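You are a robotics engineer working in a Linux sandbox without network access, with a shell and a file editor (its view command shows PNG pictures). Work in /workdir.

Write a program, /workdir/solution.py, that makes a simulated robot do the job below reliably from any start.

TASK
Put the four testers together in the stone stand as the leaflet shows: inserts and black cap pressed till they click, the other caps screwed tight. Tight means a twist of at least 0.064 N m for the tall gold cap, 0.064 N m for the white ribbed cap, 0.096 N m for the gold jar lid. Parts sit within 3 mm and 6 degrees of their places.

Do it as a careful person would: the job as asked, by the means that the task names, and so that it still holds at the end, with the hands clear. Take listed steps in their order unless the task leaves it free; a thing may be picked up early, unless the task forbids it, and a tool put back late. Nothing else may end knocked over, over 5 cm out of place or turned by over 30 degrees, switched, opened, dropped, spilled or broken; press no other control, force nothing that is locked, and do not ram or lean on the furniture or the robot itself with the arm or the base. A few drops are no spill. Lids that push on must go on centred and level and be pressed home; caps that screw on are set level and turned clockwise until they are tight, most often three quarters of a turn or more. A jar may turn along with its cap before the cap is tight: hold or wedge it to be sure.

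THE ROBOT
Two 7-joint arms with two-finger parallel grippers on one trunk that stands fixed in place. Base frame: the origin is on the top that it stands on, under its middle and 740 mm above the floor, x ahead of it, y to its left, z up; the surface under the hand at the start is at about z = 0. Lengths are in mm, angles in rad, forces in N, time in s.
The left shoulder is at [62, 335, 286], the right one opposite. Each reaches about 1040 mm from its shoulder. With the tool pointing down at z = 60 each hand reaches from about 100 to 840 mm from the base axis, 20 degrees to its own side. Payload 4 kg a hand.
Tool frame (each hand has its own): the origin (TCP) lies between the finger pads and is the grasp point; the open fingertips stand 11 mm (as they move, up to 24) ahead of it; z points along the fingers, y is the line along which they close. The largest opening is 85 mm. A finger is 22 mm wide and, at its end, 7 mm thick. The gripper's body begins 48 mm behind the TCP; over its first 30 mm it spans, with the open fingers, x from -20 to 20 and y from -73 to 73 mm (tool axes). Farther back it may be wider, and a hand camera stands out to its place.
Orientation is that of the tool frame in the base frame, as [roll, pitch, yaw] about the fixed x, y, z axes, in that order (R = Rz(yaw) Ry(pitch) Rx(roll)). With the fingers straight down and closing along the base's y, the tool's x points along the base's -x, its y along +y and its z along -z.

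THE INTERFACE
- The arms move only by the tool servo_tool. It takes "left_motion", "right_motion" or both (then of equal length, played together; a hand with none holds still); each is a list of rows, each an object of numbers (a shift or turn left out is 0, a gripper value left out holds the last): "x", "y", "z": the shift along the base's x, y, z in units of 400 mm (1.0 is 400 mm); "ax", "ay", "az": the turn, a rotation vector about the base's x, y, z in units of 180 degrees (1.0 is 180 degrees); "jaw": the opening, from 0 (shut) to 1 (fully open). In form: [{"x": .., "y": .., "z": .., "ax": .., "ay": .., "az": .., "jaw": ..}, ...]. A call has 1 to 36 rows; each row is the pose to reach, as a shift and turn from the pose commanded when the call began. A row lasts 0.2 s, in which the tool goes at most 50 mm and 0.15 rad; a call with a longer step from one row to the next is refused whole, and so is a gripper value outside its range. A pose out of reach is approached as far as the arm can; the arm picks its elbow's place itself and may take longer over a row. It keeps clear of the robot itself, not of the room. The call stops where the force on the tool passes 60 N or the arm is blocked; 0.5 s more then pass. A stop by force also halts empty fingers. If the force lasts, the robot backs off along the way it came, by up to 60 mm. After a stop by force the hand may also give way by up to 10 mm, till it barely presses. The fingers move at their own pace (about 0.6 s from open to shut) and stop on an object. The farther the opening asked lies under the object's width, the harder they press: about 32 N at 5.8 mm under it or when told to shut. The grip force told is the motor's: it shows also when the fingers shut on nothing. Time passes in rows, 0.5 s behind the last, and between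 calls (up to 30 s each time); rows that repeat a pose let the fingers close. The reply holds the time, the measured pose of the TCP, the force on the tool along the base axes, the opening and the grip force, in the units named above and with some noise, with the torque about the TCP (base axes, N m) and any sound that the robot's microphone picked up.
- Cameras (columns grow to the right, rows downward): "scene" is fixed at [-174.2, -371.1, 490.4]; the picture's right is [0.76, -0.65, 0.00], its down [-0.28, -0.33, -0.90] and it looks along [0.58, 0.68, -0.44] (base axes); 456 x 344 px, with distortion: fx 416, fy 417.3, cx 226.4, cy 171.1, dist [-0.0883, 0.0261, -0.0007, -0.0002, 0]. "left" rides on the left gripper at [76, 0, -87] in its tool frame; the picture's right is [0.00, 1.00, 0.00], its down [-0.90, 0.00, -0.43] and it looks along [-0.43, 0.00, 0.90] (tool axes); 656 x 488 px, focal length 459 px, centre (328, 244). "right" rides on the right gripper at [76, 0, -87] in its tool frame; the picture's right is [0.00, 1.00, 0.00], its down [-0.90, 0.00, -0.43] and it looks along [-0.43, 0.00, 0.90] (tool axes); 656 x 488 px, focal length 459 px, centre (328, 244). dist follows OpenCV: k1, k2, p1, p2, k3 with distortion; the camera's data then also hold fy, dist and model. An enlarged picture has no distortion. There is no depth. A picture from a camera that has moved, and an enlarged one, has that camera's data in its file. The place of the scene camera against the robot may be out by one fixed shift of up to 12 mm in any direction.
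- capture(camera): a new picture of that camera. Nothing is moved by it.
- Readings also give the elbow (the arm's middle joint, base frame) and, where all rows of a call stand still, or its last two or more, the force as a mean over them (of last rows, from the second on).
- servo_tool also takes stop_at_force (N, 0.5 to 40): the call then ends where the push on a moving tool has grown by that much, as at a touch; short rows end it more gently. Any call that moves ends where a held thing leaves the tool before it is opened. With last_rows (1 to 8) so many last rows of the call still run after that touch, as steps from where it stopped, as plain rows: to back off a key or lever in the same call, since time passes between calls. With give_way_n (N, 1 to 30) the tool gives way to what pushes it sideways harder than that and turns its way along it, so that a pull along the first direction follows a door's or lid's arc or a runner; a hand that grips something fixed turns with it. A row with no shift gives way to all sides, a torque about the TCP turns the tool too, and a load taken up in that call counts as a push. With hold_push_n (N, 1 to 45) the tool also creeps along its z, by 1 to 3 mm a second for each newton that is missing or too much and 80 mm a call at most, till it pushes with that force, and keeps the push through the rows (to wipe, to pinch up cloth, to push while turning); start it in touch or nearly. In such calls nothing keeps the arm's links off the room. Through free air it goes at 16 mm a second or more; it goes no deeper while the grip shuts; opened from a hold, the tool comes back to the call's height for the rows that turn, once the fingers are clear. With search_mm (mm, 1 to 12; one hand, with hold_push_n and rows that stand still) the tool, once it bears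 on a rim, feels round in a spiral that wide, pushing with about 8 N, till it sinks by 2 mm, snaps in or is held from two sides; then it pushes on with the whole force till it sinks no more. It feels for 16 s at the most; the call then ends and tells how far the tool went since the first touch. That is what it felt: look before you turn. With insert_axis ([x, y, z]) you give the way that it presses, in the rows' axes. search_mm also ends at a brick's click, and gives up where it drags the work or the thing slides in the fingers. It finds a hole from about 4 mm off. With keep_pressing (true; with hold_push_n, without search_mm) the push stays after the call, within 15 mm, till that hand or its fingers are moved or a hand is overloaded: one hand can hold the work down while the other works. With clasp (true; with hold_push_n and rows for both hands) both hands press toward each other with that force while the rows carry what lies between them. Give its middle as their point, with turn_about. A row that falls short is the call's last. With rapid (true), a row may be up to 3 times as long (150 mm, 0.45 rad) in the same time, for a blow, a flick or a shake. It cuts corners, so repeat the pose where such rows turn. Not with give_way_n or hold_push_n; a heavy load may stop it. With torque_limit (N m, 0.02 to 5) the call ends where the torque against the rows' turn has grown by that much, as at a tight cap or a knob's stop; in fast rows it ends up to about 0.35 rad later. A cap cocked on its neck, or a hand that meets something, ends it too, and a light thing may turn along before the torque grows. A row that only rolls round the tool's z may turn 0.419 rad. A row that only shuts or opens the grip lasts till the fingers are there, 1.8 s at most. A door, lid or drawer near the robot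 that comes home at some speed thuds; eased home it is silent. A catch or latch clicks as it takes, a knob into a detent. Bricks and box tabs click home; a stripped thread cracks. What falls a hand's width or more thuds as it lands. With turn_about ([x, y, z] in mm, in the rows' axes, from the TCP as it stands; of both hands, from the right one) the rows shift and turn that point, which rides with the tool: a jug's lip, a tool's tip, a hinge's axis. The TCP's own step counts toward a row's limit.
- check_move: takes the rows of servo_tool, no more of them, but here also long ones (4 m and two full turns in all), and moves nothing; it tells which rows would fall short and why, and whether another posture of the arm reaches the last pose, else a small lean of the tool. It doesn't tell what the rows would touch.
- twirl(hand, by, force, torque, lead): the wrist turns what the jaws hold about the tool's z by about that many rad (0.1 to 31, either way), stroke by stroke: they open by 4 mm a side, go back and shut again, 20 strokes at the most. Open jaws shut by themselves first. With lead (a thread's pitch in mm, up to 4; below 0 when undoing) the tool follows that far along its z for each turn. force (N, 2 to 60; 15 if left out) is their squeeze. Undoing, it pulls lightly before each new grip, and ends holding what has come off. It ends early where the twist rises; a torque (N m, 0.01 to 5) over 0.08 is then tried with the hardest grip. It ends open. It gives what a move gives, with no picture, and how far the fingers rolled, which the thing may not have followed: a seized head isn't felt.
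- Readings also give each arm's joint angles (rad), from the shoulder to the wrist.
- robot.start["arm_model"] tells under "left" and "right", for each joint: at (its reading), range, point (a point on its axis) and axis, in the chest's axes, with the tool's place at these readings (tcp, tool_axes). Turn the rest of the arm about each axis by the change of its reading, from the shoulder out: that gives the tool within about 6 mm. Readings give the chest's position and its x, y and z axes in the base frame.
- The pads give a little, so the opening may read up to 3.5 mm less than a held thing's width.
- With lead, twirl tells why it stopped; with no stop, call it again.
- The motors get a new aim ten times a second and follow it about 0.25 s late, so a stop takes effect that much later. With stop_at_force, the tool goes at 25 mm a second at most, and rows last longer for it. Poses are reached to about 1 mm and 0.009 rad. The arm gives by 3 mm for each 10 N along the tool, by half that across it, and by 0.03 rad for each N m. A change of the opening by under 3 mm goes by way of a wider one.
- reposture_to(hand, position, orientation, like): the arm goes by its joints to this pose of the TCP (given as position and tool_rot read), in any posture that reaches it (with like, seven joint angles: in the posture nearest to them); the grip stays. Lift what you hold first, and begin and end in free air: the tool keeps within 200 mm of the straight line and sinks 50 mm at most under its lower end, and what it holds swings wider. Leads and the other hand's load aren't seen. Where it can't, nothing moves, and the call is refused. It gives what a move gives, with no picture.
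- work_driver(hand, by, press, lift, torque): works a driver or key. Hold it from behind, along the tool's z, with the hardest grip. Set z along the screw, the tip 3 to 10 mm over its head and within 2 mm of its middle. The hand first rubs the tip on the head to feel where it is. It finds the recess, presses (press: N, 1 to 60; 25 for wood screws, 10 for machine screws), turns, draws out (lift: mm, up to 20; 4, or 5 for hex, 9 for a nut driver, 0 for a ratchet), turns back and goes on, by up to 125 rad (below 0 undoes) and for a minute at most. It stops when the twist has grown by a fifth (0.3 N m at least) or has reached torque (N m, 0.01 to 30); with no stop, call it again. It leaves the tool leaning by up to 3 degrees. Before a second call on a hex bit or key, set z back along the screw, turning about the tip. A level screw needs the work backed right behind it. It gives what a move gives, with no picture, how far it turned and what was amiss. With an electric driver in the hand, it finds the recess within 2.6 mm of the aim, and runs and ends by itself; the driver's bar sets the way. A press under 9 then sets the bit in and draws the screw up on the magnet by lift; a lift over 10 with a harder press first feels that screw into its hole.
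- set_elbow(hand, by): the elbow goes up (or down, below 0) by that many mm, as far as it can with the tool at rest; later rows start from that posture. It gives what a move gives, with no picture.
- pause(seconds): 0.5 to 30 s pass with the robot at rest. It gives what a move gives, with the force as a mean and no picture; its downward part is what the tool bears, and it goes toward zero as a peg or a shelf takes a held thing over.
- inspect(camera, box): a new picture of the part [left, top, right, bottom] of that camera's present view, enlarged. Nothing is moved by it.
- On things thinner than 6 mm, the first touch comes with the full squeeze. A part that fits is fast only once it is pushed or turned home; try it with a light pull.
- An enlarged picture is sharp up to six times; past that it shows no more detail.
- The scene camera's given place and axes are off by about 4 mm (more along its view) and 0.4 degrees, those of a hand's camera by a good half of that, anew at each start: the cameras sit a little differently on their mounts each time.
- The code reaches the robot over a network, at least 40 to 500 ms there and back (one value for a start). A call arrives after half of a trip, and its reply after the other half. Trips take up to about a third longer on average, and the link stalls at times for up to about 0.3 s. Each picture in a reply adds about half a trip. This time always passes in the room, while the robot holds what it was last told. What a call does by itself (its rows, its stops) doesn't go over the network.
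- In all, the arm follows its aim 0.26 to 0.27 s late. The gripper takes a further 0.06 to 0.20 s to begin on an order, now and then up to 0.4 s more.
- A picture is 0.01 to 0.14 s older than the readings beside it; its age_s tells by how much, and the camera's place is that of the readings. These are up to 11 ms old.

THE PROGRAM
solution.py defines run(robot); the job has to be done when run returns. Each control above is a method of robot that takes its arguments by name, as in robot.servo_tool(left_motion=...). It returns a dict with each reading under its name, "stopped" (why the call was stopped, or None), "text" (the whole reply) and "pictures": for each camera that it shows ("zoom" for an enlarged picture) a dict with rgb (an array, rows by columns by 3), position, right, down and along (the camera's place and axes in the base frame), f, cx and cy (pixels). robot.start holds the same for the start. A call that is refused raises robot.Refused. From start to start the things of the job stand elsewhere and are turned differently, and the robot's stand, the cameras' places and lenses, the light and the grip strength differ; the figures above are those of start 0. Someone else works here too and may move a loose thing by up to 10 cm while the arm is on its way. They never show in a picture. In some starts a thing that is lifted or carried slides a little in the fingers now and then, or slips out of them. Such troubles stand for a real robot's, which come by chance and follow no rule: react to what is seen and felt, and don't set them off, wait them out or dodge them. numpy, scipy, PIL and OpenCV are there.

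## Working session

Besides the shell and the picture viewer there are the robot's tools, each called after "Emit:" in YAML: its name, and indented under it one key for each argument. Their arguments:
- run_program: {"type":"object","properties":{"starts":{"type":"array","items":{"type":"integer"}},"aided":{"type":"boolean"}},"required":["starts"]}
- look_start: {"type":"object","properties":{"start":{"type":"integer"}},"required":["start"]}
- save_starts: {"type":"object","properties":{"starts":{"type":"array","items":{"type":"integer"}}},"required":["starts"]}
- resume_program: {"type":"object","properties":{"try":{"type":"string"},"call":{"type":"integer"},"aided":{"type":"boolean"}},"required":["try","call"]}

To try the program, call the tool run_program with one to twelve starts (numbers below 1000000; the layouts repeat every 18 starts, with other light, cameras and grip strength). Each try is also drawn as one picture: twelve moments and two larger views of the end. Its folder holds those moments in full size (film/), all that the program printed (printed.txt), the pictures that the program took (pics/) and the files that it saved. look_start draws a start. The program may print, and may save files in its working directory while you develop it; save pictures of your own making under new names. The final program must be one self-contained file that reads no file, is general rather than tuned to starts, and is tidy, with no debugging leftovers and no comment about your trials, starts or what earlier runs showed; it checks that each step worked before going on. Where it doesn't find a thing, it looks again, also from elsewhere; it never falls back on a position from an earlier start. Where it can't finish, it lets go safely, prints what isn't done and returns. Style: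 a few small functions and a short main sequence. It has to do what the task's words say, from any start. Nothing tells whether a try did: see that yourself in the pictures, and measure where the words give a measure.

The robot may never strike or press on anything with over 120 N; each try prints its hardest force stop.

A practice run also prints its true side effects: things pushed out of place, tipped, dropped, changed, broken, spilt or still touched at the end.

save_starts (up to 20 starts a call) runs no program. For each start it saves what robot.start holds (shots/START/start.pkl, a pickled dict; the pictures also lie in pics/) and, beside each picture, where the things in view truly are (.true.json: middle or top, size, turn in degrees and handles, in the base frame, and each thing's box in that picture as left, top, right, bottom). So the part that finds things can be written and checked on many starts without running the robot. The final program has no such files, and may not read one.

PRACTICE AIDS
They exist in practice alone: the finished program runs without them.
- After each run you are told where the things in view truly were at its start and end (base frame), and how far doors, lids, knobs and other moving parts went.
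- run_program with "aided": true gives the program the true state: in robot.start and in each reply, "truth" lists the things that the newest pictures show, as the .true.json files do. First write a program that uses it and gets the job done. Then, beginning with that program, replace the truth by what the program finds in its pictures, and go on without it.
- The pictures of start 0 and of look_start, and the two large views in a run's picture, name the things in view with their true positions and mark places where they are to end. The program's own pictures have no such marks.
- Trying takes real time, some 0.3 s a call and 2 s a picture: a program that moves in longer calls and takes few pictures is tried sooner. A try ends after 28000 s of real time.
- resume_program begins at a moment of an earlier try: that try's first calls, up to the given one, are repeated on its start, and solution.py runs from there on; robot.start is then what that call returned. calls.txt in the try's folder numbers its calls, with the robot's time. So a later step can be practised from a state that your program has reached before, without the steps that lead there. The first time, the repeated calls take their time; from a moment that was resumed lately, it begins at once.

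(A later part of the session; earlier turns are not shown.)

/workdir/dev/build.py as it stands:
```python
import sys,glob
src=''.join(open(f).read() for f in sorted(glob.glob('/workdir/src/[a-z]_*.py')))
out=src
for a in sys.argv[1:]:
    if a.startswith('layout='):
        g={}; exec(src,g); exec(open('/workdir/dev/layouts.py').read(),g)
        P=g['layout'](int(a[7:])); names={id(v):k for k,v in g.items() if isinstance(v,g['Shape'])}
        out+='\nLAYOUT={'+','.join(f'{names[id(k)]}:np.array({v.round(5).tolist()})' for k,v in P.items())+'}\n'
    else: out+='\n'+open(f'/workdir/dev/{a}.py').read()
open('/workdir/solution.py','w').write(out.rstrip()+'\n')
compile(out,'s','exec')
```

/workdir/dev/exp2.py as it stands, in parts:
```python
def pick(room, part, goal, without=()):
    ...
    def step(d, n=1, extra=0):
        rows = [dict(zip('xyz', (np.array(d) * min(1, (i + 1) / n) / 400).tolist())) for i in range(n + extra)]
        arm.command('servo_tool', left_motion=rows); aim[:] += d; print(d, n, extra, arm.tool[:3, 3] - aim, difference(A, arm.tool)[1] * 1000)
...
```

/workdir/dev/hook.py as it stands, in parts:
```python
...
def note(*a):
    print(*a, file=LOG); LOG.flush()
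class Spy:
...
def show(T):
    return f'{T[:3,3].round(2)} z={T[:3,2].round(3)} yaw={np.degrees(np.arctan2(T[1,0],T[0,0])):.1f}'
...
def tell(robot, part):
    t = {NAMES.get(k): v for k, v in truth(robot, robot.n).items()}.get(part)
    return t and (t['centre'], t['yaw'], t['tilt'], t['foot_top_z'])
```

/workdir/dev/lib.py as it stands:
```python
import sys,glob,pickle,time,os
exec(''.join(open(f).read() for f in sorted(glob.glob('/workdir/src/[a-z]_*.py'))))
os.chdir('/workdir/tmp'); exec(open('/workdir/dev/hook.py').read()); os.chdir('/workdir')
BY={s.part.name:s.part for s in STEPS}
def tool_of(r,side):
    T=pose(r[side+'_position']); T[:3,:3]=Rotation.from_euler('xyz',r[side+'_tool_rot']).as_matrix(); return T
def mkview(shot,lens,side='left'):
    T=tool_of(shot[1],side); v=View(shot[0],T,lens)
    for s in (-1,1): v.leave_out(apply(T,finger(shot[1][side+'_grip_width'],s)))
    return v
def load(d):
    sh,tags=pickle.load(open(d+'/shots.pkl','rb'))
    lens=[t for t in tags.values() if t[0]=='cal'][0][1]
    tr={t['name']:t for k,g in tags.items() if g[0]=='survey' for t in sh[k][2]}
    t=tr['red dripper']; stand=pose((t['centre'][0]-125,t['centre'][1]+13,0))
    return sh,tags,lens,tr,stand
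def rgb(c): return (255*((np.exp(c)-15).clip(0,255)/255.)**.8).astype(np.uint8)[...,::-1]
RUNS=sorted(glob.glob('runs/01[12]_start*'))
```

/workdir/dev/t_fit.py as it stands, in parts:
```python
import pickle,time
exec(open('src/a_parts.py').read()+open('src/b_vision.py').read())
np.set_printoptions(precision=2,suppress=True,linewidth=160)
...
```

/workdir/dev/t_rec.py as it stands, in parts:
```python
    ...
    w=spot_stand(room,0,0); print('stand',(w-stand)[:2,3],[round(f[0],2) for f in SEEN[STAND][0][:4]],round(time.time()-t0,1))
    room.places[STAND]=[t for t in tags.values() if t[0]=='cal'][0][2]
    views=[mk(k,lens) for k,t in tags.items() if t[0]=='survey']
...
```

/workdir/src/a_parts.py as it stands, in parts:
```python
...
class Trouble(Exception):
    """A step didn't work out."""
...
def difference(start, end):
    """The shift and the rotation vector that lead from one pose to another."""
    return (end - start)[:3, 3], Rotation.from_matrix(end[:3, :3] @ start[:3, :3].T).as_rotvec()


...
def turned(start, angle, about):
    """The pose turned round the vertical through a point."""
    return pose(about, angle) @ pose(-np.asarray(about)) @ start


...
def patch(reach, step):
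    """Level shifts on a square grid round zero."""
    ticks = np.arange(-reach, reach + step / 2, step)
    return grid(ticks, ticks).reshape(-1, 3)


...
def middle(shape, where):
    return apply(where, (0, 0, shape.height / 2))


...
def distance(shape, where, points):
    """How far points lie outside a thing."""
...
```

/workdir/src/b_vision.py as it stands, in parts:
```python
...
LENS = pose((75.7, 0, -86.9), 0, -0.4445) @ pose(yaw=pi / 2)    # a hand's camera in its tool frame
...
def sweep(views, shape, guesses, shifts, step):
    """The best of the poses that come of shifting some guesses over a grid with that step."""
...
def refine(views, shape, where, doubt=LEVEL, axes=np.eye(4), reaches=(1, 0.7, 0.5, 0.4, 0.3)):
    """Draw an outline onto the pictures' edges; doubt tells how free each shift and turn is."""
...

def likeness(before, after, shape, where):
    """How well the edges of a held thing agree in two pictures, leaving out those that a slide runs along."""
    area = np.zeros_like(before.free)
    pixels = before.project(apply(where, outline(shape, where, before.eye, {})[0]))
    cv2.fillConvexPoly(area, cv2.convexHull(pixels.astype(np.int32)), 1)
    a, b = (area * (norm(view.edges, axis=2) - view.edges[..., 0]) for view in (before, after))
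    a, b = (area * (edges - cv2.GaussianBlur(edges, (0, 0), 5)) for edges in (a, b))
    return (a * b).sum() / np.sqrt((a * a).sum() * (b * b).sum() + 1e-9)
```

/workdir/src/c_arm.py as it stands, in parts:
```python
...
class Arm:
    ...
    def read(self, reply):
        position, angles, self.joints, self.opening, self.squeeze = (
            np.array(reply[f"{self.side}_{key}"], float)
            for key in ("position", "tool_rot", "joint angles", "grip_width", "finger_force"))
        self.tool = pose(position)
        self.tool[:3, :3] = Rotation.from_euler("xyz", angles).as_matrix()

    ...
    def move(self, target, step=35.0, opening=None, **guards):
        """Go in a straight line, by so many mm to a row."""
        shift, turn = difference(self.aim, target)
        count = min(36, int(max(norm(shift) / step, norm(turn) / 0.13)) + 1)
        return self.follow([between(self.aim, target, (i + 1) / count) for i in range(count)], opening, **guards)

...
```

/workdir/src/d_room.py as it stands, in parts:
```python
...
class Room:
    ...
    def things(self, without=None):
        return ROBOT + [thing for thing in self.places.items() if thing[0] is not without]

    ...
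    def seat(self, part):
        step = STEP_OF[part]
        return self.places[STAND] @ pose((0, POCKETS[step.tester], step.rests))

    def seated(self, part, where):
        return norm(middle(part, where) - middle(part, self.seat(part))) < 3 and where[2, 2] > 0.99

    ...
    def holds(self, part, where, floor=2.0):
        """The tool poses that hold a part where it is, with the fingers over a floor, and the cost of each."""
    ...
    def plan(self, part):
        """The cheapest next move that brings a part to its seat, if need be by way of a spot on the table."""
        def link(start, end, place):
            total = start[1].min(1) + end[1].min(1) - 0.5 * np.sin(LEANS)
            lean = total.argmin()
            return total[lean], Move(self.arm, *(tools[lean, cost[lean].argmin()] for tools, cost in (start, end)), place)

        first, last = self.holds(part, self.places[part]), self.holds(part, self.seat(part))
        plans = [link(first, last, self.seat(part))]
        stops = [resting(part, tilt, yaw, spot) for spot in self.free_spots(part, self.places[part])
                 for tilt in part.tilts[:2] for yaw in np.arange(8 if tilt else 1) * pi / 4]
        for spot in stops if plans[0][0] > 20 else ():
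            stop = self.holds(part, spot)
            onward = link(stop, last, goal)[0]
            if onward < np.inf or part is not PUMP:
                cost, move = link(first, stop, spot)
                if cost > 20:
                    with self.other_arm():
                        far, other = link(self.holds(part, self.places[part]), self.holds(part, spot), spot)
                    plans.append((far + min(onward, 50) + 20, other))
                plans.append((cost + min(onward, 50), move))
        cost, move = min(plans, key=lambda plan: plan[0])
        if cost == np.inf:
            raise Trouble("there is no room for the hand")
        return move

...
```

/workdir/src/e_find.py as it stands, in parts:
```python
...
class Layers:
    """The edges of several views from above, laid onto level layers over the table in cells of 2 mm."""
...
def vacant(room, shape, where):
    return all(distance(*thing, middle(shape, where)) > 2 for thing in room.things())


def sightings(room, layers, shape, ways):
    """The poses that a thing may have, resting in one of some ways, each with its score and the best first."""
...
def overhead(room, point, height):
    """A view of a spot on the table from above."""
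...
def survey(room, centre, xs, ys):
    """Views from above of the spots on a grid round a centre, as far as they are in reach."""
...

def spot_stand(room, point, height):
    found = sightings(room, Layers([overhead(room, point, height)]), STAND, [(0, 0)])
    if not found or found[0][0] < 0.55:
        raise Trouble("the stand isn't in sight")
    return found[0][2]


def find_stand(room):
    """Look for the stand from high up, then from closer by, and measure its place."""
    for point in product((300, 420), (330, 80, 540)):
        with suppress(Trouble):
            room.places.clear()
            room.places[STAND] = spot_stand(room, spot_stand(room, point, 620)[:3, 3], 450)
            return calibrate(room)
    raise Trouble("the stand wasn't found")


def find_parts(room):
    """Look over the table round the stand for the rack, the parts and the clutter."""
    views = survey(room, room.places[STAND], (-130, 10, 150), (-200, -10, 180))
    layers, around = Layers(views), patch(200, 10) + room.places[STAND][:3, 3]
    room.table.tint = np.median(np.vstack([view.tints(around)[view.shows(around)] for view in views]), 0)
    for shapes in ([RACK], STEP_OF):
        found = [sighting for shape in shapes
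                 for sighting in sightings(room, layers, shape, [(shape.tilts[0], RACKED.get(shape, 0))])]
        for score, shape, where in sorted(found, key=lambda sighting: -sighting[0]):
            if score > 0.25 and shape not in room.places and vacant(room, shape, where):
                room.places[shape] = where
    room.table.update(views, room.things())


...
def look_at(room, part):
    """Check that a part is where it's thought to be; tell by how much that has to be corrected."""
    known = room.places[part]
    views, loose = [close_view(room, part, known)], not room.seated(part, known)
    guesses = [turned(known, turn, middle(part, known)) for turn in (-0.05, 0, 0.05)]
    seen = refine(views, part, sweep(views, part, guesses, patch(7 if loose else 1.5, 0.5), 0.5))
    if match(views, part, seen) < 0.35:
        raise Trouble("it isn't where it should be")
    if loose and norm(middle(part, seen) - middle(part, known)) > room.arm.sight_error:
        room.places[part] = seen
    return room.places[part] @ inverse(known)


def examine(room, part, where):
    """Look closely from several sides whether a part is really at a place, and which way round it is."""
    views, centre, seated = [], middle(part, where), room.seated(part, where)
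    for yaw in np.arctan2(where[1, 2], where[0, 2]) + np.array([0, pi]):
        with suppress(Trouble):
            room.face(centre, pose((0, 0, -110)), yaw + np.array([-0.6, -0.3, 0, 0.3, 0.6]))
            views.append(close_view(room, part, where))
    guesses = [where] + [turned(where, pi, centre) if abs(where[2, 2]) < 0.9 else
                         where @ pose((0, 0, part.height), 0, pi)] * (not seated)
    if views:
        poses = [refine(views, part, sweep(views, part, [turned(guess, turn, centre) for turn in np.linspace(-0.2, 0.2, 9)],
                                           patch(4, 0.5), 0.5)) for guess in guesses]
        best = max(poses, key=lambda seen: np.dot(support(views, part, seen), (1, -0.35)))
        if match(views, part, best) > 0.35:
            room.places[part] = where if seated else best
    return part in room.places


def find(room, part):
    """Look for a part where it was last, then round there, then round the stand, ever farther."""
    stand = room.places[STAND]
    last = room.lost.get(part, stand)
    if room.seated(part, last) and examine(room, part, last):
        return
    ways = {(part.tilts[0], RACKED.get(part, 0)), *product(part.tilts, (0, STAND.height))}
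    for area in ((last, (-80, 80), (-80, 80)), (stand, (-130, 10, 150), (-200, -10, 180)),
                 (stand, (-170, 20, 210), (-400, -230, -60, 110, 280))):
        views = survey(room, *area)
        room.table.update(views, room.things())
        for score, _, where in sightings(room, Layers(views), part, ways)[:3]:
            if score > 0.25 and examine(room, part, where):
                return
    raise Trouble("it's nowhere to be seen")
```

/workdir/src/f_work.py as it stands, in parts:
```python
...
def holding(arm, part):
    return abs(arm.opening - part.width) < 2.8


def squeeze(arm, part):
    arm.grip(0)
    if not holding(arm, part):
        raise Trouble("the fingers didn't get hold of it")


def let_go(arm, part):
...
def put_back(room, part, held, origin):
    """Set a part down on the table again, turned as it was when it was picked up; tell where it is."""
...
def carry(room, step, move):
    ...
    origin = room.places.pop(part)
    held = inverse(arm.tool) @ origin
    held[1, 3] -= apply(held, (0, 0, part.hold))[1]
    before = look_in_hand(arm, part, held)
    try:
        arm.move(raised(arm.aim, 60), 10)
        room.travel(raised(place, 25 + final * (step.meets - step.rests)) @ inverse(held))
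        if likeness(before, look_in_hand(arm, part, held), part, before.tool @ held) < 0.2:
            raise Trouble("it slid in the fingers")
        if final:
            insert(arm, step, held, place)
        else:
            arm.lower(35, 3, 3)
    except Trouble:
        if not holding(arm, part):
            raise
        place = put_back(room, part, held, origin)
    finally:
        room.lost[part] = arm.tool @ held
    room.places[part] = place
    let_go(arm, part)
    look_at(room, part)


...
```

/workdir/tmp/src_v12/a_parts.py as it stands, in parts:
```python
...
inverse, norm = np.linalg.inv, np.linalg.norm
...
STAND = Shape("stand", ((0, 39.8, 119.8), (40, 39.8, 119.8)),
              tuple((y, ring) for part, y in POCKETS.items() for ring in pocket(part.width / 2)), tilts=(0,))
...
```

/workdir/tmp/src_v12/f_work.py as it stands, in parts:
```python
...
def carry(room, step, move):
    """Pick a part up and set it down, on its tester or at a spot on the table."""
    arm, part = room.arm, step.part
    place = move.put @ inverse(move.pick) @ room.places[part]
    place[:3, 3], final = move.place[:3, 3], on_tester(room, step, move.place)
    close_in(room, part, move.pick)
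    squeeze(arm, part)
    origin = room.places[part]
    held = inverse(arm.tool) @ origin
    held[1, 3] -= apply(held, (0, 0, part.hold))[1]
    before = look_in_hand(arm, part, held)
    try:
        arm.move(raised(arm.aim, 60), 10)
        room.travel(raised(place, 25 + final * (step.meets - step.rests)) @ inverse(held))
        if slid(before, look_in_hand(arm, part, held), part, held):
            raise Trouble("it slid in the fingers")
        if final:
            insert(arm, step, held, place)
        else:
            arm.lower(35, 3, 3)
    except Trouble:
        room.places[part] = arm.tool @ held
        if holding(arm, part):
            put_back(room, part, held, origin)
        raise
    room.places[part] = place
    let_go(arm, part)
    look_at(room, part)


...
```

```bash
cd /workdir; export OMP_NUM_THREADS=1; sed -i "s/room.places\[STAND\]=\[t for t in tags.values() if t\[0\]=='cal'\]\[0\]\[2\]/room.places[STAND]=stand/" dev/t_rec.py; sed -i 's/if score > 0.25 and shape not in/if score > 0.33 and shape not in/' src/e_find.py; (python dev/t_rec.py 0 3 > tmp/r0.txt 2>&1 &  python dev/t_rec.py 3 5 > tmp/r1.txt 2>&1; wait); cat tmp/r0.txt tmp/r1.txt | cut -c1-100; python -c "
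import cv2,numpy as np
a,b,c=[cv2.imread(f'tmp/m{i}.png') for i in (0,3,5)]
w=a.shape[1]//5
cv2.imwrite('tmp/m.png',np.vstack([np.hstack([a[:,:3*w],b[:,:2*w]]),c]))"
```

```text
== runs/011_start20
stand [ 3.41 -0.76] [np.float64(0.87), np.float64(0.41), np.float64(0.39), np.float64(0.38)] 5.1
t 28.486235857009888
  rack              [ 0.3 -0.1] true 0.79 false 0.43 free 0.41 n=25
  cream jar         [-0.2 -1. ] true 0.57 false 0.32 free 0.26 n=15
  oil bottle        [-0.1 -0.3] true 0.52 false 0.16 free 0.16 n=10
  spray bottle      [ 0.7 -0.2] true 0.55 false 0.17 free 0.17 n=13
  roll-on bottle    [-0.1 -0.4] true 0.55 false 0.11 free 0.11 n=17
  inner lid         [0.3 0.3] true 0.79 false 0.25 free 0.20 n=18
  red dripper       [ 0.3 -0.3] true 0.50 false -9.00 free -9.00 n=1
  roller ball       [ 0.3 -0. ] true 0.63 false 0.02 free 0.02 n=2
  spray pump        [ 0.2 -1.2] true 0.43 false 0.20 free 0.20 n=17
  gold jar lid      [ 0.7 -0.5] true 0.81 false 0.19 free 0.10 n=12
  white ribbed cap  [0.5 0.1] true 0.74 false 0.37 free 0.25 n=11
  black cap         [0.1 0.1] true 0.88 false 0.31 free 0.10 n=9
  tall gold cap     [ 0.3 -0.1] true 0.80 false 0.34 free 0.34 n=10
== runs/011_start21
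stand [-0.71  5.59] [np.float64(0.84), np.float64(0.48), np.float64(0.4), np.float64(0.39)] 5.5
t 28.587964057922363
  rack              [-0.1  0.6] true 0.78 false 0.49 free 0.39 n=24
  cream jar         [-0.1  1. ] true 0.66 false 0.21 free 0.20 n=14
  oil bottle        [0.8 0.2] true 0.63 false 0.17 free 0.17 n=8
  spray bottle      [0.4 0.7] true 0.63 false 0.15 free 0.15 n=13
  roll-on bottle    [0.  0.4] true 0.62 false 0.06 free 0.04 n=10
  inner lid         [ 0.8 -0.1] true 0.76 false 0.30 free 0.18 n=18
  red dripper       [0.1 0.2] true 0.56 false -9.00 free -9.00 n=1
  roller ball       [-0.2  0.7] true 0.72 false 0.04 free 0.04 n=4
  spray pump        [0.7 0. ] true 0.53 false 0.16 free 0.16 n=8
  gold jar lid      [0.  0.9] true 0.80 false 0.20 free 0.11 n=14
  white ribbed cap  [-0.2  0.7] true 0.81 false 0.35 free 0.35 n=11
  black cap         [-0.2  0.9] true 0.86 false 0.23 free 0.19 n=11
  tall gold cap     [-0.6  0.7] true 0.71 false 0.20 free 0.20 n=11
== runs/011_start29
stand [-0.94 -1.68] [np.float64(0.89), np.float64(0.41), np.float64(0.4), np.float64(0.37)] 5.0
t 23.575294494628906
  rack              [-0.1 -0. ] true 0.83 false 0.52 free 0.39 n=22
  cream jar         [0.5 0. ] true 0.67 false 0.24 free 0.23 n=13
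  oil bottle        [-0.5  0.1] true 0.60 false 0.14 free 0.14 n=5
  spray bottle      [0.3 0.3] true 0.62 false 0.10 free 0.10 n=10
  roll-on bottle    [ 0.4 -0.1] true 0.59 false 0.10 free 0.10 n=12
  inner lid         [-0.3 -0.6] true 0.72 false 0.25 free 0.25 n=10
  red dripper       [-0.  -0.4] true 0.58 false -9.00 free -9.00 n=1
  roller ball       [ 0.1 -0. ] true 0.68 false -9.00 free -9.00 n=1
  spray pump        [0.  0.3] true 0.49 false 0.19 free 0.19 n=12
  gold jar lid      [ 0.2 -0.8] true 0.80 false 0.12 free 0.07 n=10
  white ribbed cap  [-0.3  0.1] true 0.78 false 0.31 free 0.17 n=10
  black cap         [ 0.4 -0.2] true 0.84 false 0.21 free 0.10 n=6
  tall gold cap     [-0.4 -0.3] true 0.66 false 0.19 free 0.19 n=8
== runs/012_start22
stand [-0.57 -0.08] [np.float64(0.9), np.float64(0.5), np.float64(0.41), np.float64(0.41)] 5.1
t 27.801567792892456
  rack              [ 0.6 -0.3] true 0.75 false 0.40 free 0.39 n=20
  cream jar         [ 0.6 -0.1] true 0.71 false 0.22 free 0.22 n=15
  oil bottle        [1.  0.1] true 0.54 false 0.13 free 0.13 n=8
  spray bottle      [1. 1.] true 0.60 false 0.13 free 0.12 n=12
  roll-on bottle    [0.6 0. ] true 0.57 false 0.10 free 0.02 n=10
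  inner lid         [ 0.3 -0.4] true 0.73 false 0.25 free 0.14 n=16
  red dripper       [ 1.  -0.3] true 0.38 false -9.00 free -9.00 n=1
  roller ball       [ 1.2 -0.7] true 0.63 false -9.00 free -9.00 n=1
  spray pump        [-0.4  0.5] true 0.37 false 0.34 free 0.34 n=17
  gold jar lid      [0.2 0.7] true 0.74 false 0.21 free 0.11 n=11
  white ribbed cap  [ 0.6 -0.8] true 0.70 false 0.36 free 0.30 n=14
  black cap         [ 0.8 -0.2] true 0.80 false 0.24 free 0.17 n=9
  tall gold cap     [ 1.3 -0.8] true 0.66 false 0.22 free 0.22 n=9
== runs/012_start23
stand [-0.97 -2.2 ] [np.float64(0.84), np.float64(0.4), np.float64(0.31), np.float64(0.3)] 5.3
t 28.429722547531128
  rack              [ 0.1 -1.6] true 0.76 false 0.49 free 0.49 n=22
  cream jar         [ 0.4 -1.1] true 0.68 false 0.31 free 0.31 n=12
  oil bottle        [ 0.5 -1.1] true 0.56 false 0.18 free 0.12 n=9
  spray bottle      [ 0.5 -1. ] true 0.70 false 0.10 free 0.07 n=12
  roll-on bottle    [ 0.9 -1.3] true 0.56 false 0.16 free 0.06 n=11
  inner lid         [-1.9 -2. ] true 0.79 false 0.34 free 0.03 n=13
  red dripper       [ 0.7 -1.7] true 0.52 false -9.00 free -9.00 n=1
  roller ball       [ 0.6 -1.4] true 0.58 false 0.04 free 0.04 n=2
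  spray pump        [ 0.3 -1.6] true 0.57 false 0.16 free 0.16 n=12
  gold jar lid      [-0.3 -1.8] true 0.64 false 0.18 free 0.09 n=11
  white ribbed cap  [ 0.1 -1.9] true 0.78 false 0.49 free 0.04 n=14
  black cap         [-0.5 -2. ] true 0.76 false 0.19 free 0.07 n=10
  tall gold cap     [ 0.9 -1.2] true 0.79 false 0.11 free 0.09 n=8
```

View /workdir/tmp/m.png

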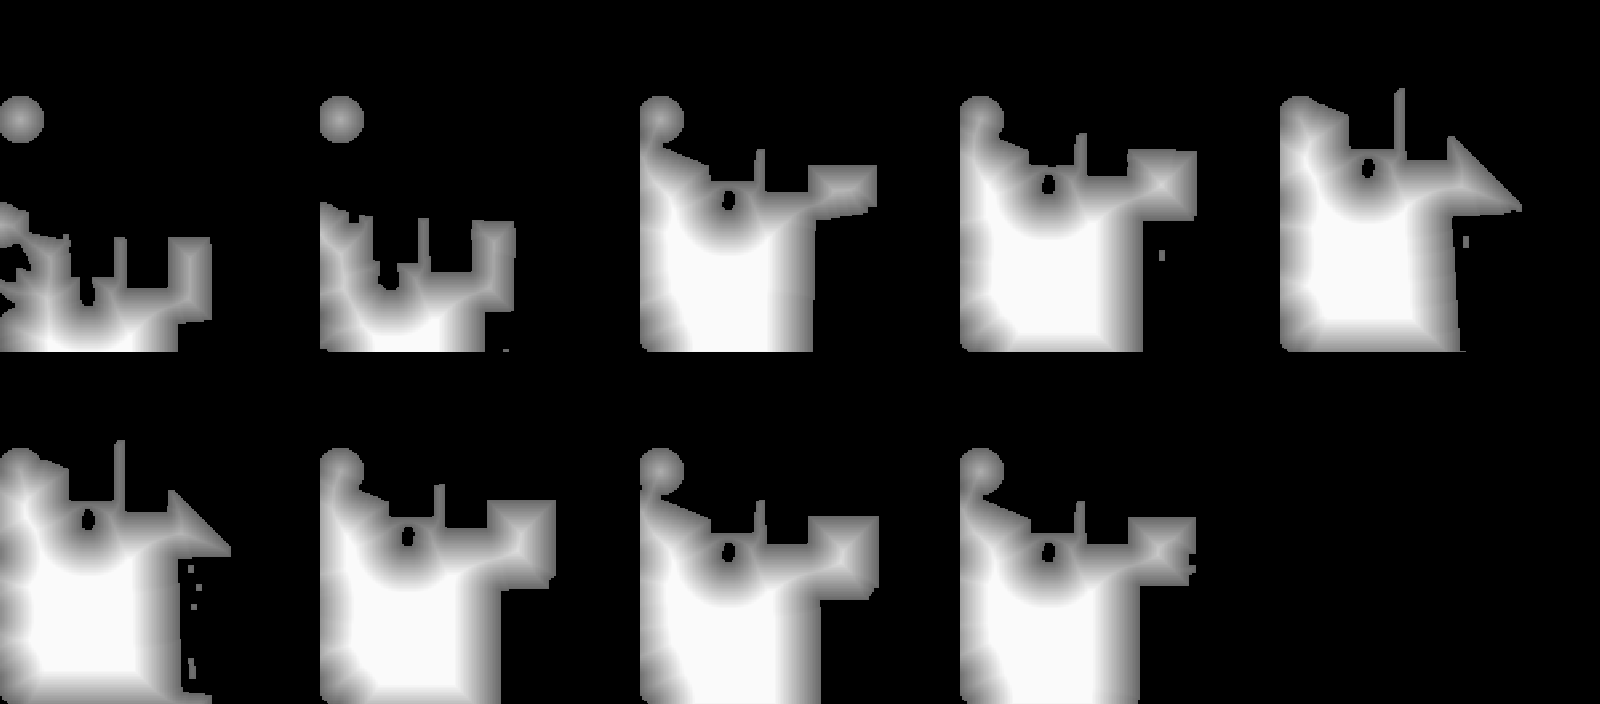

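```bash
cd /workdir; cat > dev/trace.py <<'E'
TAGS = {}
ROOM = []
def _wrap(name, after=None, before=None):
    f = globals()[name]
    def g(*a, **k):
        if before: before(*a)
        try: r = f(*a, **k)
        except Trouble as e:
            if not getattr(e, 'told', 0): note('TROUBLE', name, e); e.told = 1
            raise
        if after: after(r, *a)
        return r
    globals()[name] = g
def _spy(): return ROOM[0].arm.robot
def _tag(*t): 
    r = ROOM[0]; TAGS[_spy().n] = (*t, r.arm.lens, r.arm.side, {k.name: v for k, v in r.places.items()})
def _brief(part, w): return f'{middle(part, w).round(1)} tilt={np.degrees(np.arccos(w[2,2].clip(-1,1))):.0f}'
_wrap('find_stand', lambda r, room: note('STAND', show(room.places[STAND]), difference(LENS, room.arm.lens)), lambda room: ROOM.append(room))
_wrap('overhead', lambda r, room, p, h: _tag('over', h))
_wrap('sightings', lambda r, room, l, shape, ways: note('SIGHT', shape.name, ' | '.join(f'{s:.2f} {_brief(shape, w)}' for s, _, w in r[:3 if len(ways) > 1 else 2])))
_wrap('find_parts', lambda r, room: note('MISSING', [p.name for p in STEP_OF if p not in room.places], room.table.tint))
_wrap('close_view', lambda r, room, part, where: _tag('look', part.name, where))
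_wrap('look_in_hand', lambda r, arm, part, held: (_tag('hand', part.name, held), note('HELD', part.name, _brief(part, arm.tool @ held), tell(arm.robot, part))))
_wrap('likeness', lambda r, *a: note(f'LIKE {r:.2f}'))
_m = match
def match(views, shape, where):
    r = _m(views, shape, where)
    if views[0].focal > 470: note(f'MATCH {shape.name} {r:.2f}', _brief(shape, where), tell(_spy(), shape))
    return r
_wrap('look_at', lambda r, room, part: None)
_wrap('examine', lambda r, room, part, where: note('EXAMINE', part.name, _brief(part, where), r))
_wrap('find', None, lambda room, part: (note('FIND', part.name), print('find', part.name, _spy().last['t'])))
_wrap('put_back', None, lambda room, part, *a: (note('PUTBACK', part.name), print('put back', part.name, _spy().last['t'])))
_wrap('carry', None, lambda room, step, move: note('CARRY', step.part.name, room.arm.side, _brief(step.part, move.place), f'slopes {np.degrees(np.arccos(-move.pick[2,2].clip(-1,1))):.0f} {np.degrees(np.arccos(-move.put[2,2].clip(-1,1))):.0f}'))
for _n in ('insert', 'close_in', 'squeeze', 'press', 'screw', 'calibrate', 'spot_stand'): _wrap(_n)
_wrap('do_step', lambda r, room, step: note('DONE', step.part.name, room.arm.clicked, round(room.arm.screwed, 1)), lambda room, step: note('STEP', step.part.name, _spy().last['t']))
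_run = run
def run(robot):
    spy = Spy(robot)
    try: _run(spy)
    finally:
        keep = {k: v for k, v in spy.shots.items()}
        pickle.dump((keep, TAGS), open('shots.pkl', 'wb'))
E
python dev/build.py hook trace; df -h /workdir | tail -1; du -sh runs
```

```text
/dev/vda        252G  2.9G   79G   4% /
1.5G	runs
```

Emit:
run_program:
  starts: [40,41]
  aided: true

```text
start 40: the program crashed; ended at 280 s after 161 calls; force stops 0; side effects: none; picture: runs/013_start40/film.png
truly, at the start (base frame, mm): square roll-on bottle middle [317.0, 369.0, 32.0], turned 91.0 degrees; square spray bottle middle [155.0, 267.0, 34.0], turned 21.0 degrees; square oil bottle middle [227.0, 417.0, 26.0], turned -158.0 degrees; square cream jar middle [371.0, 335.0, 19.0], turned 70.0 degrees; roller ball middle [401.0, 263.0, 54.0], turned -90.0 degrees; tall gold cap middle [362.0, 44.0, 15.0], turned 175.0 degrees; spray pump middle [162.0, 166.0, 10.0], turned 89.0 degrees; black spray cap middle [433.0, 83.0, 16.0], turned -34.0 degrees; red dripper middle [401.0, 167.0, 53.0], turned -90.0 degrees; white ribbed cap middle [431.0, 32.0, 14.0], turned -150.0 degrees; inner lid middle [490.0, 68.0, 7.0], turned 78.0 degrees; gold jar lid middle [244.0, -28.0, 11.0], turned -60.0 degrees; brush cup middle [266.0, -130.0, 50.0], turned -85.0 degrees; teal t-shirt middle [445.0, 654.0, 18.0]; yellow basket middle [436.0, 655.0, 23.0], turned 90.0 degrees; stone tester stand middle [276.0, 180.0, 20.0], turned -90.0 degrees
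truly, at the end (base frame, mm): square roll-on bottle middle [276.0, 268.0, 56.0], turned 0.0 degrees; square spray bottle middle [276.0, 212.0, 58.0], turned -1.0 degrees; square oil bottle middle [276.0, 156.0, 50.0], turned 90.0 degrees; square cream jar middle [276.0, 100.0, 43.0], turned 0.0 degrees; roller ball middle [401.0, 263.0, 54.0], turned -90.0 degrees; tall gold cap middle [362.0, 44.0, 15.0], turned 175.0 degrees; spray pump middle [162.0, 166.0, 10.0], turned 89.0 degrees; black spray cap middle [433.0, 83.0, 16.0], turned -34.0 degrees; red dripper middle [276.0, 156.0, 78.0], turned 89.0 degrees; white ribbed cap middle [431.0, 32.0, 14.0], turned -150.0 degrees; inner lid middle [276.0, 100.0, 64.0], turned 134.0 degrees; gold jar lid middle [244.0, -28.0, 11.0], turned -60.0 degrees; stone tester stand middle [276.0, 180.0, 20.0], turned -90.0 degrees; brush cup middle [266.0, -130.0, 50.0], turned -85.0 degrees; tester leaflet middle [650.0, 189.0, 133.0], turned -90.0 degrees; right post wall middle [278.0, -335.0, 90.0], turned -90.0 degrees
Traceback (most recent call last):
  File "solution.py", line 1203, in run
    try: _run(spy)
         ~~~~^^^^^
  File "solution.py", line 1109, in run
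    do_step(room, step)
    ~~~~~~~^^^^^^^^^^^^
  File "solution.py", line 1170, in g
    try: r = f(*a, **k)
             ~^^^^^^^^^
  File "solution.py", line 1086, in do_step
    move = room.plan(part)
  File "solution.py", line 678, in plan
    onward = link(stop, last, goal)[0]
                              ^^^^
NameError: name 'goal' is not defined

start 41: the program crashed; ended at 308 s after 183 calls; force stops 0; side effects: none; picture: runs/013_start41/film.png
truly, at the start (base frame, mm): square roll-on bottle middle [131.0, 280.0, 32.0], turned -28.0 degrees; square spray bottle middle [430.0, 294.0, 34.0], turned 48.0 degrees; square oil bottle middle [306.0, 330.0, 26.0], turned 176.0 degrees; square cream jar middle [189.0, 228.0, 19.0], turned 96.0 degrees; roller ball middle [401.0, 213.0, 54.0], turned -90.0 degrees; tall gold cap middle [192.0, 338.0, 15.0], turned -62.0 degrees; black spray cap middle [367.0, -99.0, 16.0], turned -156.0 degrees; red dripper middle [401.0, 117.0, 53.0], turned -90.0 degrees; white ribbed cap middle [358.0, -27.0, 14.0], turned -142.0 degrees; inner lid middle [93.0, -57.0, 7.0], turned -47.0 degrees; gold jar lid middle [356.0, 73.0, 11.0], turned -89.0 degrees; teal t-shirt middle [445.0, 604.0, 18.0]; yellow basket middle [436.0, 605.0, 23.0], turned 90.0 degrees; stone tester stand middle [276.0, 130.0, 20.0], turned -90.0 degrees; brush cup middle [266.0, -180.0, 50.0], turned -85.0 degrees; tester leaflet middle [629.0, 171.0, 133.0], turned -94.0 degrees
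truly, at the end (base frame, mm): square roll-on bottle middle [276.0, 218.0, 56.0], turned -89.0 degrees; square spray bottle middle [276.0, 162.0, 58.0], turned -89.0 degrees; square oil bottle middle [276.0, 106.0, 50.0], turned 90.0 degrees; square cream jar middle [276.0, 50.0, 43.0], turned 91.0 degrees; roller ball middle [401.0, 213.0, 54.0], turned -90.0 degrees; tall gold cap middle [192.0, 338.0, 15.0], turned -62.0 degrees; black spray cap middle [367.0, -99.0, 16.0], turned -156.0 degrees; red dripper middle [276.0, 106.0, 78.0], turned -45.0 degrees; white ribbed cap middle [358.0, -27.0, 14.0], turned -142.0 degrees; inner lid middle [276.0, 50.0, 64.0], turned -119.0 degrees; gold jar lid middle [356.0, 73.0, 11.0], turned -89.0 degrees; stone tester stand middle [276.0, 130.0, 20.0], turned -90.0 degrees; brush cup middle [266.0, -180.0, 50.0], turned -85.0 degrees; tester leaflet middle [629.0, 171.0, 133.0], turned -94.0 degrees; right post wall middle [278.0, -385.0, 90.0], turned -90.0 degrees; left post wall middle [278.0, -348.0, 90.0], turned -90.0 degrees
put back spray bottle 185.0
Traceback (most recent call last):
  File "solution.py", line 1203, in run
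    try: _run(spy)
         ~~~~^^^^^
  File "solution.py", line 1109, in run
    do_step(room, step)
    ~~~~~~~^^^^^^^^^^^^
  File "solution.py", line 1170, in g
    try: r = f(*a, **k)
             ~^^^^^^^^^
  File "solution.py", line 1086, in do_step
    move = room.plan(part)
  File "solution.py", line 678, in plan
    onward = link(stop, last, goal)[0]
                              ^^^^
NameError: name 'goal' is not defined
```

```bash
cd /workdir; cat > dev/sub.py <<'E'
def sub(f,a,b):
    f='/workdir/src/'+{'A':'a_parts','B':'b_vision','C':'c_arm','D':'d_room','E':'e_find','F':'f_work'}[f]+'.py'
    s=open(f).read(); assert s.count(a)==1,(f,a,s.count(a)); open(f,'w').write(s.replace(a,b))
E
python - <<'E'
exec(open('dev/sub.py').read())
sub('D','link(stop, last, goal)[0]','link(stop, last, seat)[0]')
sub('D','''        first, last = self.holds(part, self.places[part]), self.holds(part, self.seat(part))
        plans = [link(first, last, self.seat(part))]
''','''        seat = self.seat(part)
        first, last = self.holds(part, self.places[part]), self.holds(part, seat)
        plans = [link(first, last, seat)]
''')
sub('F','''            raise Trouble("it slid in the fingers")
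        if final:''','''            place = put_back(room, part, held, origin)
        elif final:''')
sub('F','''        if not holding(arm, part):
            raise
        place = put_back(room, part, held, origin)
    finally:''','''        if holding(arm, part):
            put_back(room, part, held, origin)
        raise
    finally:''')
sub('E','''def find(room, part):
    """Look for a part where it was last, then round there, then round the stand, ever farther."""
    stand = room.places[STAND]
''','''def check_stand(room):
    """Find the stand anew if it has been moved, with all that stands in it."""
    known = room.places[STAND]
    views = [overhead(room, known[:3, 3], 430)]
    if match(views, STAND, known) < 0.45:
        riders = {part: where for part, where in room.places.items() if part is STAND or distance(STAND, known, where[:3, 3] * (1, 1, 0)) == 0}
        others = {part: where for part, where in room.places.items() if part not in riders}
        room.places = {}
        found = sightings(room, Layers(survey(room, known, (-80, 80), (-80, 80))), STAND, [(0, 0)])
        if not found or found[0][0] < 0.5:
            raise Trouble("the stand is gone")
        room.places = others | {part: found[0][2] @ inverse(known) @ where for part, where in riders.items()}


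def find(room, part):
    """Look for a part where it was last, then round there, then round the stand, ever farther."""
    check_stand(room)
    stand = room.places[STAND]
''')
E
python -m pyflakes --version; python -m pylint --version; python -m ruff --version; cat > dev/names.py <<'E'
import ast,builtins,glob,symtable
src=''.join(open(f).read() for f in sorted(glob.glob('/workdir/src/[a-z]_*.py')))
top=symtable.symtable(src,'s','exec'); G={s.get_name() for s in top.get_symbols() if s.is_assigned() or s.is_imported() or s.is_namespace()}
used={s.get_name() for s in top.get_symbols() if s.is_referenced()}
def walk(t):
    for s in t.get_symbols():
        if s.is_global() and s.is_referenced():
            used.add(s.get_name())
            if s.get_name() not in G and not hasattr(builtins,s.get_name()): print('undefined',s.get_name(),'in',t.get_name())
    for c in t.get_children(): walk(c)
walk(top); print('unused',G-used)
for i,l in enumerate(src.split('\n')):
    if len(l)>120: print('long',i+1,len(l),l.strip()[:60])
print(len(src.split('\n')),'lines')
E
python dev/names.py; grep -v '^  #' runs/013_start41/log.txt | cut -c1-170
```

```text
unused {'run'}
long 214 121 return (z > heights[0] + 0.1) & (z < heights[-1] - 0.1) & np
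long 398 123 profile = (y, z), (y + 7, z), (y + 14, z - 9), (y + 15, z - 
long 670 122 return total[lean], Move(self.arm, *(tools[lean, cost[lean].
long 830 123 view.camera, point = view.tool @ LENS @ nudge(x[:6]), apply(
long 907 124 poses = [refine(views, part, sweep(views, part, [turned(gues
long 920 143 riders = {part: where for part, where in room.places.items()
long 1004 123 places = np.array([origin] + [pose(spot, yaw) @ pose(-centre
1133 lines
SIGHT stand 0.84 [278.1 130.2  20. ] tilt=0 | 0.41 [277.9 147.2  20. ] tilt=0
SIGHT stand 0.92 [275.5 129.6  20. ] tilt=0 | 0.46 [275.3 192.3  20. ] tilt=0
STAND [276.02 130.09   0.  ] z=[ 0. -0.  1.] yaw=0.2 (array([ 0.73, -2.39,  1.11]), array([-0., -0., -0.]))
SIGHT rack 0.75 [401.1 165.1  25. ] tilt=0 | 0.55 [ 425.1 -271.    25. ] tilt=0
SIGHT cream jar 0.70 [188.9 228.2  18.4] tilt=0 | 0.19 [306.2 509.4  18.4] tilt=0
SIGHT oil bottle 0.64 [305.7 330.4  25.5] tilt=0 | 0.19 [432.4 294.   25.5] tilt=0
SIGHT spray bottle 0.61 [430.4 293.6  33.3] tilt=0 | 0.11 [306.2 327.8  33.2] tilt=0
SIGHT roll-on bottle 0.55 [130.3 280.2  31.5] tilt=0 | 0.18 [366.1 -97.7  31.5] tilt=0
SIGHT inner lid 0.80 [ 92.3 -57.7   6.5] tilt=0 | 0.25 [182.6 228.5   6.5] tilt=0
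SIGHT red dripper 0.46 [401.1 117.6  53.2] tilt=0
SIGHT spray pump 0.50 [157.  155.7   9.6] tilt=90 | 0.19 [121.6 426.7   9.6] tilt=90
SIGHT roller ball 0.63 [400.7 213.   53.8] tilt=0 | 0.11 [389.4 230.4  53.8] tilt=0
SIGHT gold jar lid 0.78 [356.1  72.9  10.5] tilt=0 | 0.18 [357.9  83.3  10.5] tilt=0
SIGHT white ribbed cap 0.79 [358.4 -27.2  13.5] tilt=0 | 0.51 [367.1 -99.   13.5] tilt=0
SIGHT black cap 0.78 [366.6 -98.8  15.5] tilt=0 | 0.22 [184.6 228.6  15.5] tilt=0
SIGHT tall gold cap 0.70 [191.4 338.2  14.6] tilt=0 | 0.37 [657.5 342.6  14.7] tilt=0
MISSING [] [5.06 0.36 0.07]
STEP cream jar 83.6
CARRY cream jar left [276.3  50.1  42.4] tilt=0 slopes 25 25
MATCH cream jar 0.67 [188.8 228.7  18.4] tilt=0 ([189.0, 228.0, 19.0], 96.0, 0, [0.0, 37.0])
HELD cream jar [188.7 229.5  18.4] tilt=0 ([189.0, 229.0, 19.0], 96.0, 0, [0.0, 37.0])
HELD cream jar [275.6  50.9  83.9] tilt=0 ([275.0, 51.0, 84.0], 91.0, 0, [66.0, 103.0])
LIKE 0.50
MATCH cream jar 0.75 [276.   50.   42.4] tilt=0 ([276.0, 50.0, 43.0], 91.0, 0, [24.0, 61.0])
DONE cream jar False 0.0
STEP oil bottle 135.7
CARRY oil bottle left [276.1 106.1  49.5] tilt=0 slopes 8 8
MATCH oil bottle 0.77 [305.6 330.3  25.5] tilt=0 ([306.0, 330.0, 26.0], 176.0, 0, [0.0, 51.0])
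HELD oil bottle [305.5 330.1  25.5] tilt=0 ([305.0, 330.0, 26.0], 175.0, 0, [0.0, 51.0])
HELD oil bottle [275.4 106.2  89.9] tilt=0 ([275.0, 106.0, 90.0], 90.0, 0, [64.0, 116.0])
LIKE 0.51
MATCH oil bottle 0.82 [275.3 106.4  49.5] tilt=0 ([276.0, 106.0, 50.0], 90.0, 0, [24.0, 75.0])
DONE oil bottle False 0.0
STEP spray bottle 162.0
CARRY spray bottle left [275.9 162.1  57.3] tilt=0 slopes 8 8
MATCH spray bottle 0.73 [429.9 293.8  33.3] tilt=0 ([430.0, 294.0, 34.0], 48.0, 0, [0.0, 67.0])
HELD spray bottle [430.2 293.5  33.2] tilt=0 ([431.0, 294.0, 34.0], 51.0, 0, [0.0, 67.0])
HELD spray bottle [275.1 161.9  97.8] tilt=0 ([275.0, 161.0, 95.0], -90.0, 3, [61.0, 129.0])
LIKE 0.11
PUTBACK spray bottle
MATCH spray bottle 0.73 [428.2 293.   33.3] tilt=0 ([429.0, 293.0, 34.0], 50.0, 0, [0.0, 67.0])
CARRY spray bottle left [275.9 162.1  57.3] tilt=0 slopes 8 8
MATCH spray bottle 0.72 [428.1 293.   33.3] tilt=0 ([429.0, 293.0, 34.0], 50.0, 0, [0.0, 67.0])
HELD spray bottle [427.9 293.1  33.3] tilt=0 ([429.0, 294.0, 34.0], 49.0, 0, [0.0, 67.0])
HELD spray bottle [274.7 162.1  97.7] tilt=0 ([275.0, 161.0, 98.0], -89.0, 0, [65.0, 132.0])
LIKE 0.50
MATCH spray bottle 0.80 [275.5 162.6  57.3] tilt=0 ([276.0, 162.0, 58.0], -89.0, 0, [24.0, 91.0])
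DONE spray bottle False 0.0
STEP roll-on bottle 224.0
CARRY roll-on bottle left [275.7 218.1  55.5] tilt=0 slopes 35 35
MATCH roll-on bottle 0.55 [130.6 280.5  31.5] tilt=0 ([131.0, 280.0, 32.0], -28.0, 0, [0.0, 63.0])
HELD roll-on bottle [130.6 280.5  31.5] tilt=0 ([130.0, 280.0, 32.0], -30.0, 1, [0.0, 63.0])
HELD roll-on bottle [275.5 218.6  95.8] tilt=0 ([275.0, 218.0, 96.0], -89.0, 1, [64.0, 127.0])
LIKE 0.48
MATCH roll-on bottle 0.57 [275.6 218.3  55.5] tilt=0 ([276.0, 218.0, 56.0], -89.0, 0, [24.0, 87.0])
DONE roll-on bottle False 0.0
STEP inner lid 251.8
CARRY inner lid left [276.3  50.1  64.8] tilt=0 slopes 8 8
MATCH inner lid 0.90 [ 92.  -56.4   6.5] tilt=0 ([93.0, -57.0, 7.0], -47.0, 0, [0.0, 14.0])
HELD inner lid [ 92.2 -56.    6.5] tilt=0 ([93.0, -56.0, 7.0], -47.0, 1, [0.0, 14.0])
HELD inner lid [274.9  49.3  91.2] tilt=0 ([275.0, 49.0, 91.0], -119.0, 1, [84.0, 99.0])
LIKE 0.53
MATCH inner lid 0.67 [276.3  49.9  64.8] tilt=0 ([276.0, 50.0, 64.0], -119.0, 0, [57.0, 71.0])
DONE inner lid True 0.0
STEP red dripper 281.5
CARRY red dripper left [276.1 106.1  79.2] tilt=0 slopes 0 0
MATCH red dripper 0.83 [400.9 117.   53.2] tilt=0 ([401.0, 117.0, 53.0], -90.0, 0, [43.0, 63.0])
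HELD red dripper [400.1 117.8  53.2] tilt=0 ([400.0, 118.0, 53.0], -90.0, 2, [43.0, 64.0])
HELD red dripper [274.9 106.2 109.2] tilt=0 ([275.0, 106.0, 109.0], -44.0, 2, [99.0, 120.0])
LIKE 0.34
MATCH red dripper 0.84 [276.4 105.4  79.2] tilt=0 ([276.0, 106.0, 78.0], -45.0, 0, [68.0, 88.0])
DONE red dripper True 0.0
STEP spray pump 307.6
python3.13: No module named pyflakes
python3.13: No module named pylint
python3.13: No module named ruff
```

```bash
cd /workdir; python - <<'E'
exec(open('dev/sub.py').read())
s=open('src/e_find.py').read()
a=s.index('def check_stand'); b=s.index('def find(room')
s=s[:a]+'''def check_stand(room):
    """Find the stand anew if it has been moved, with all that sits in it."""
    known = room.places[STAND]
    if match([overhead(room, known[:3, 3], 430)], STAND, known) < 0.45:
        moved = spot_stand(room, survey(room, known, (-80, 80), (-80, 80))) @ inverse(known)
        for part in [part for part in STEP_OF if part in room.places and room.seated(part, room.places[part])]:
            room.places[part] = moved @ room.places[part]
        room.places[STAND] = moved @ known


'''+s[b:]
open('src/e_find.py','w').write(s)
sub('E','''def spot_stand(room, point, height):
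    found = sightings(room, Layers([overhead(room, point, height)]), STAND, [(0, 0)])''','''def spot_stand(room, views):
    found = sightings(room, Layers(views), STAND, [(0, 0)])''')
sub('E','''            room.places.clear()
            room.places[STAND] = spot_stand(room, spot_stand(room, point, 620)[:3, 3], 450)
''','''            roughly = spot_stand(room, [overhead(room, point, 620)])
            room.places[STAND] = spot_stand(room, [overhead(room, roughly[:3, 3], 450)])
''')
sub('E','for thing in room.things())','for thing in room.things(shape))')
sub('E','''        poses = [refine(views, part, sweep(views, part, [turned(guess, turn, centre) for turn in np.linspace(-0.2, 0.2, 9)],
                                           patch(4, 0.5), 0.5)) for guess in guesses]
''','''        poses = [settle(views, part, guess, 4, 4) for guess in guesses]
''')
sub('E','''    guesses = [turned(known, turn, middle(part, known)) for turn in (-0.05, 0, 0.05)]
    seen = refine(views, part, sweep(views, part, guesses, patch(7 if loose else 1.5, 0.5), 0.5))
''','''    seen = settle(views, part, known, 7 if loose else 1.5, 1)
''')
sub('B','''def likeness(''','''def settle(views, shape, guess, reach, turns):
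    """The pose that fits best within so many mm and so many steps of 3 degrees from a guess."""
    guesses = [turned(guess, 0.05 * turn, middle(shape, guess)) for turn in range(-turns, turns + 1)]
    return refine(views, shape, sweep(views, shape, guesses, patch(reach, 0.5), 0.5))


def likeness(''')
E
sed -i "s/if views\[0\].focal > 470:/if views[0].focal > 470 or (shape is STAND and STAND in ROOM[0].places):/" dev/trace.py
python dev/names.py; python dev/build.py hook trace
```

```text
unused {'run'}
long 214 121 return (z > heights[0] + 0.1) & (z < heights[-1] - 0.1) & np
long 404 123 profile = (y, z), (y + 7, z), (y + 14, z - 9), (y + 15, z - 
long 676 122 return total[lean], Move(self.arm, *(tools[lean, cost[lean].
long 836 123 view.camera, point = view.tool @ LENS @ nudge(x[:6]), apply(
long 1004 123 places = np.array([origin] + [pose(spot, yaw) @ pose(-centre
1133 lines
```

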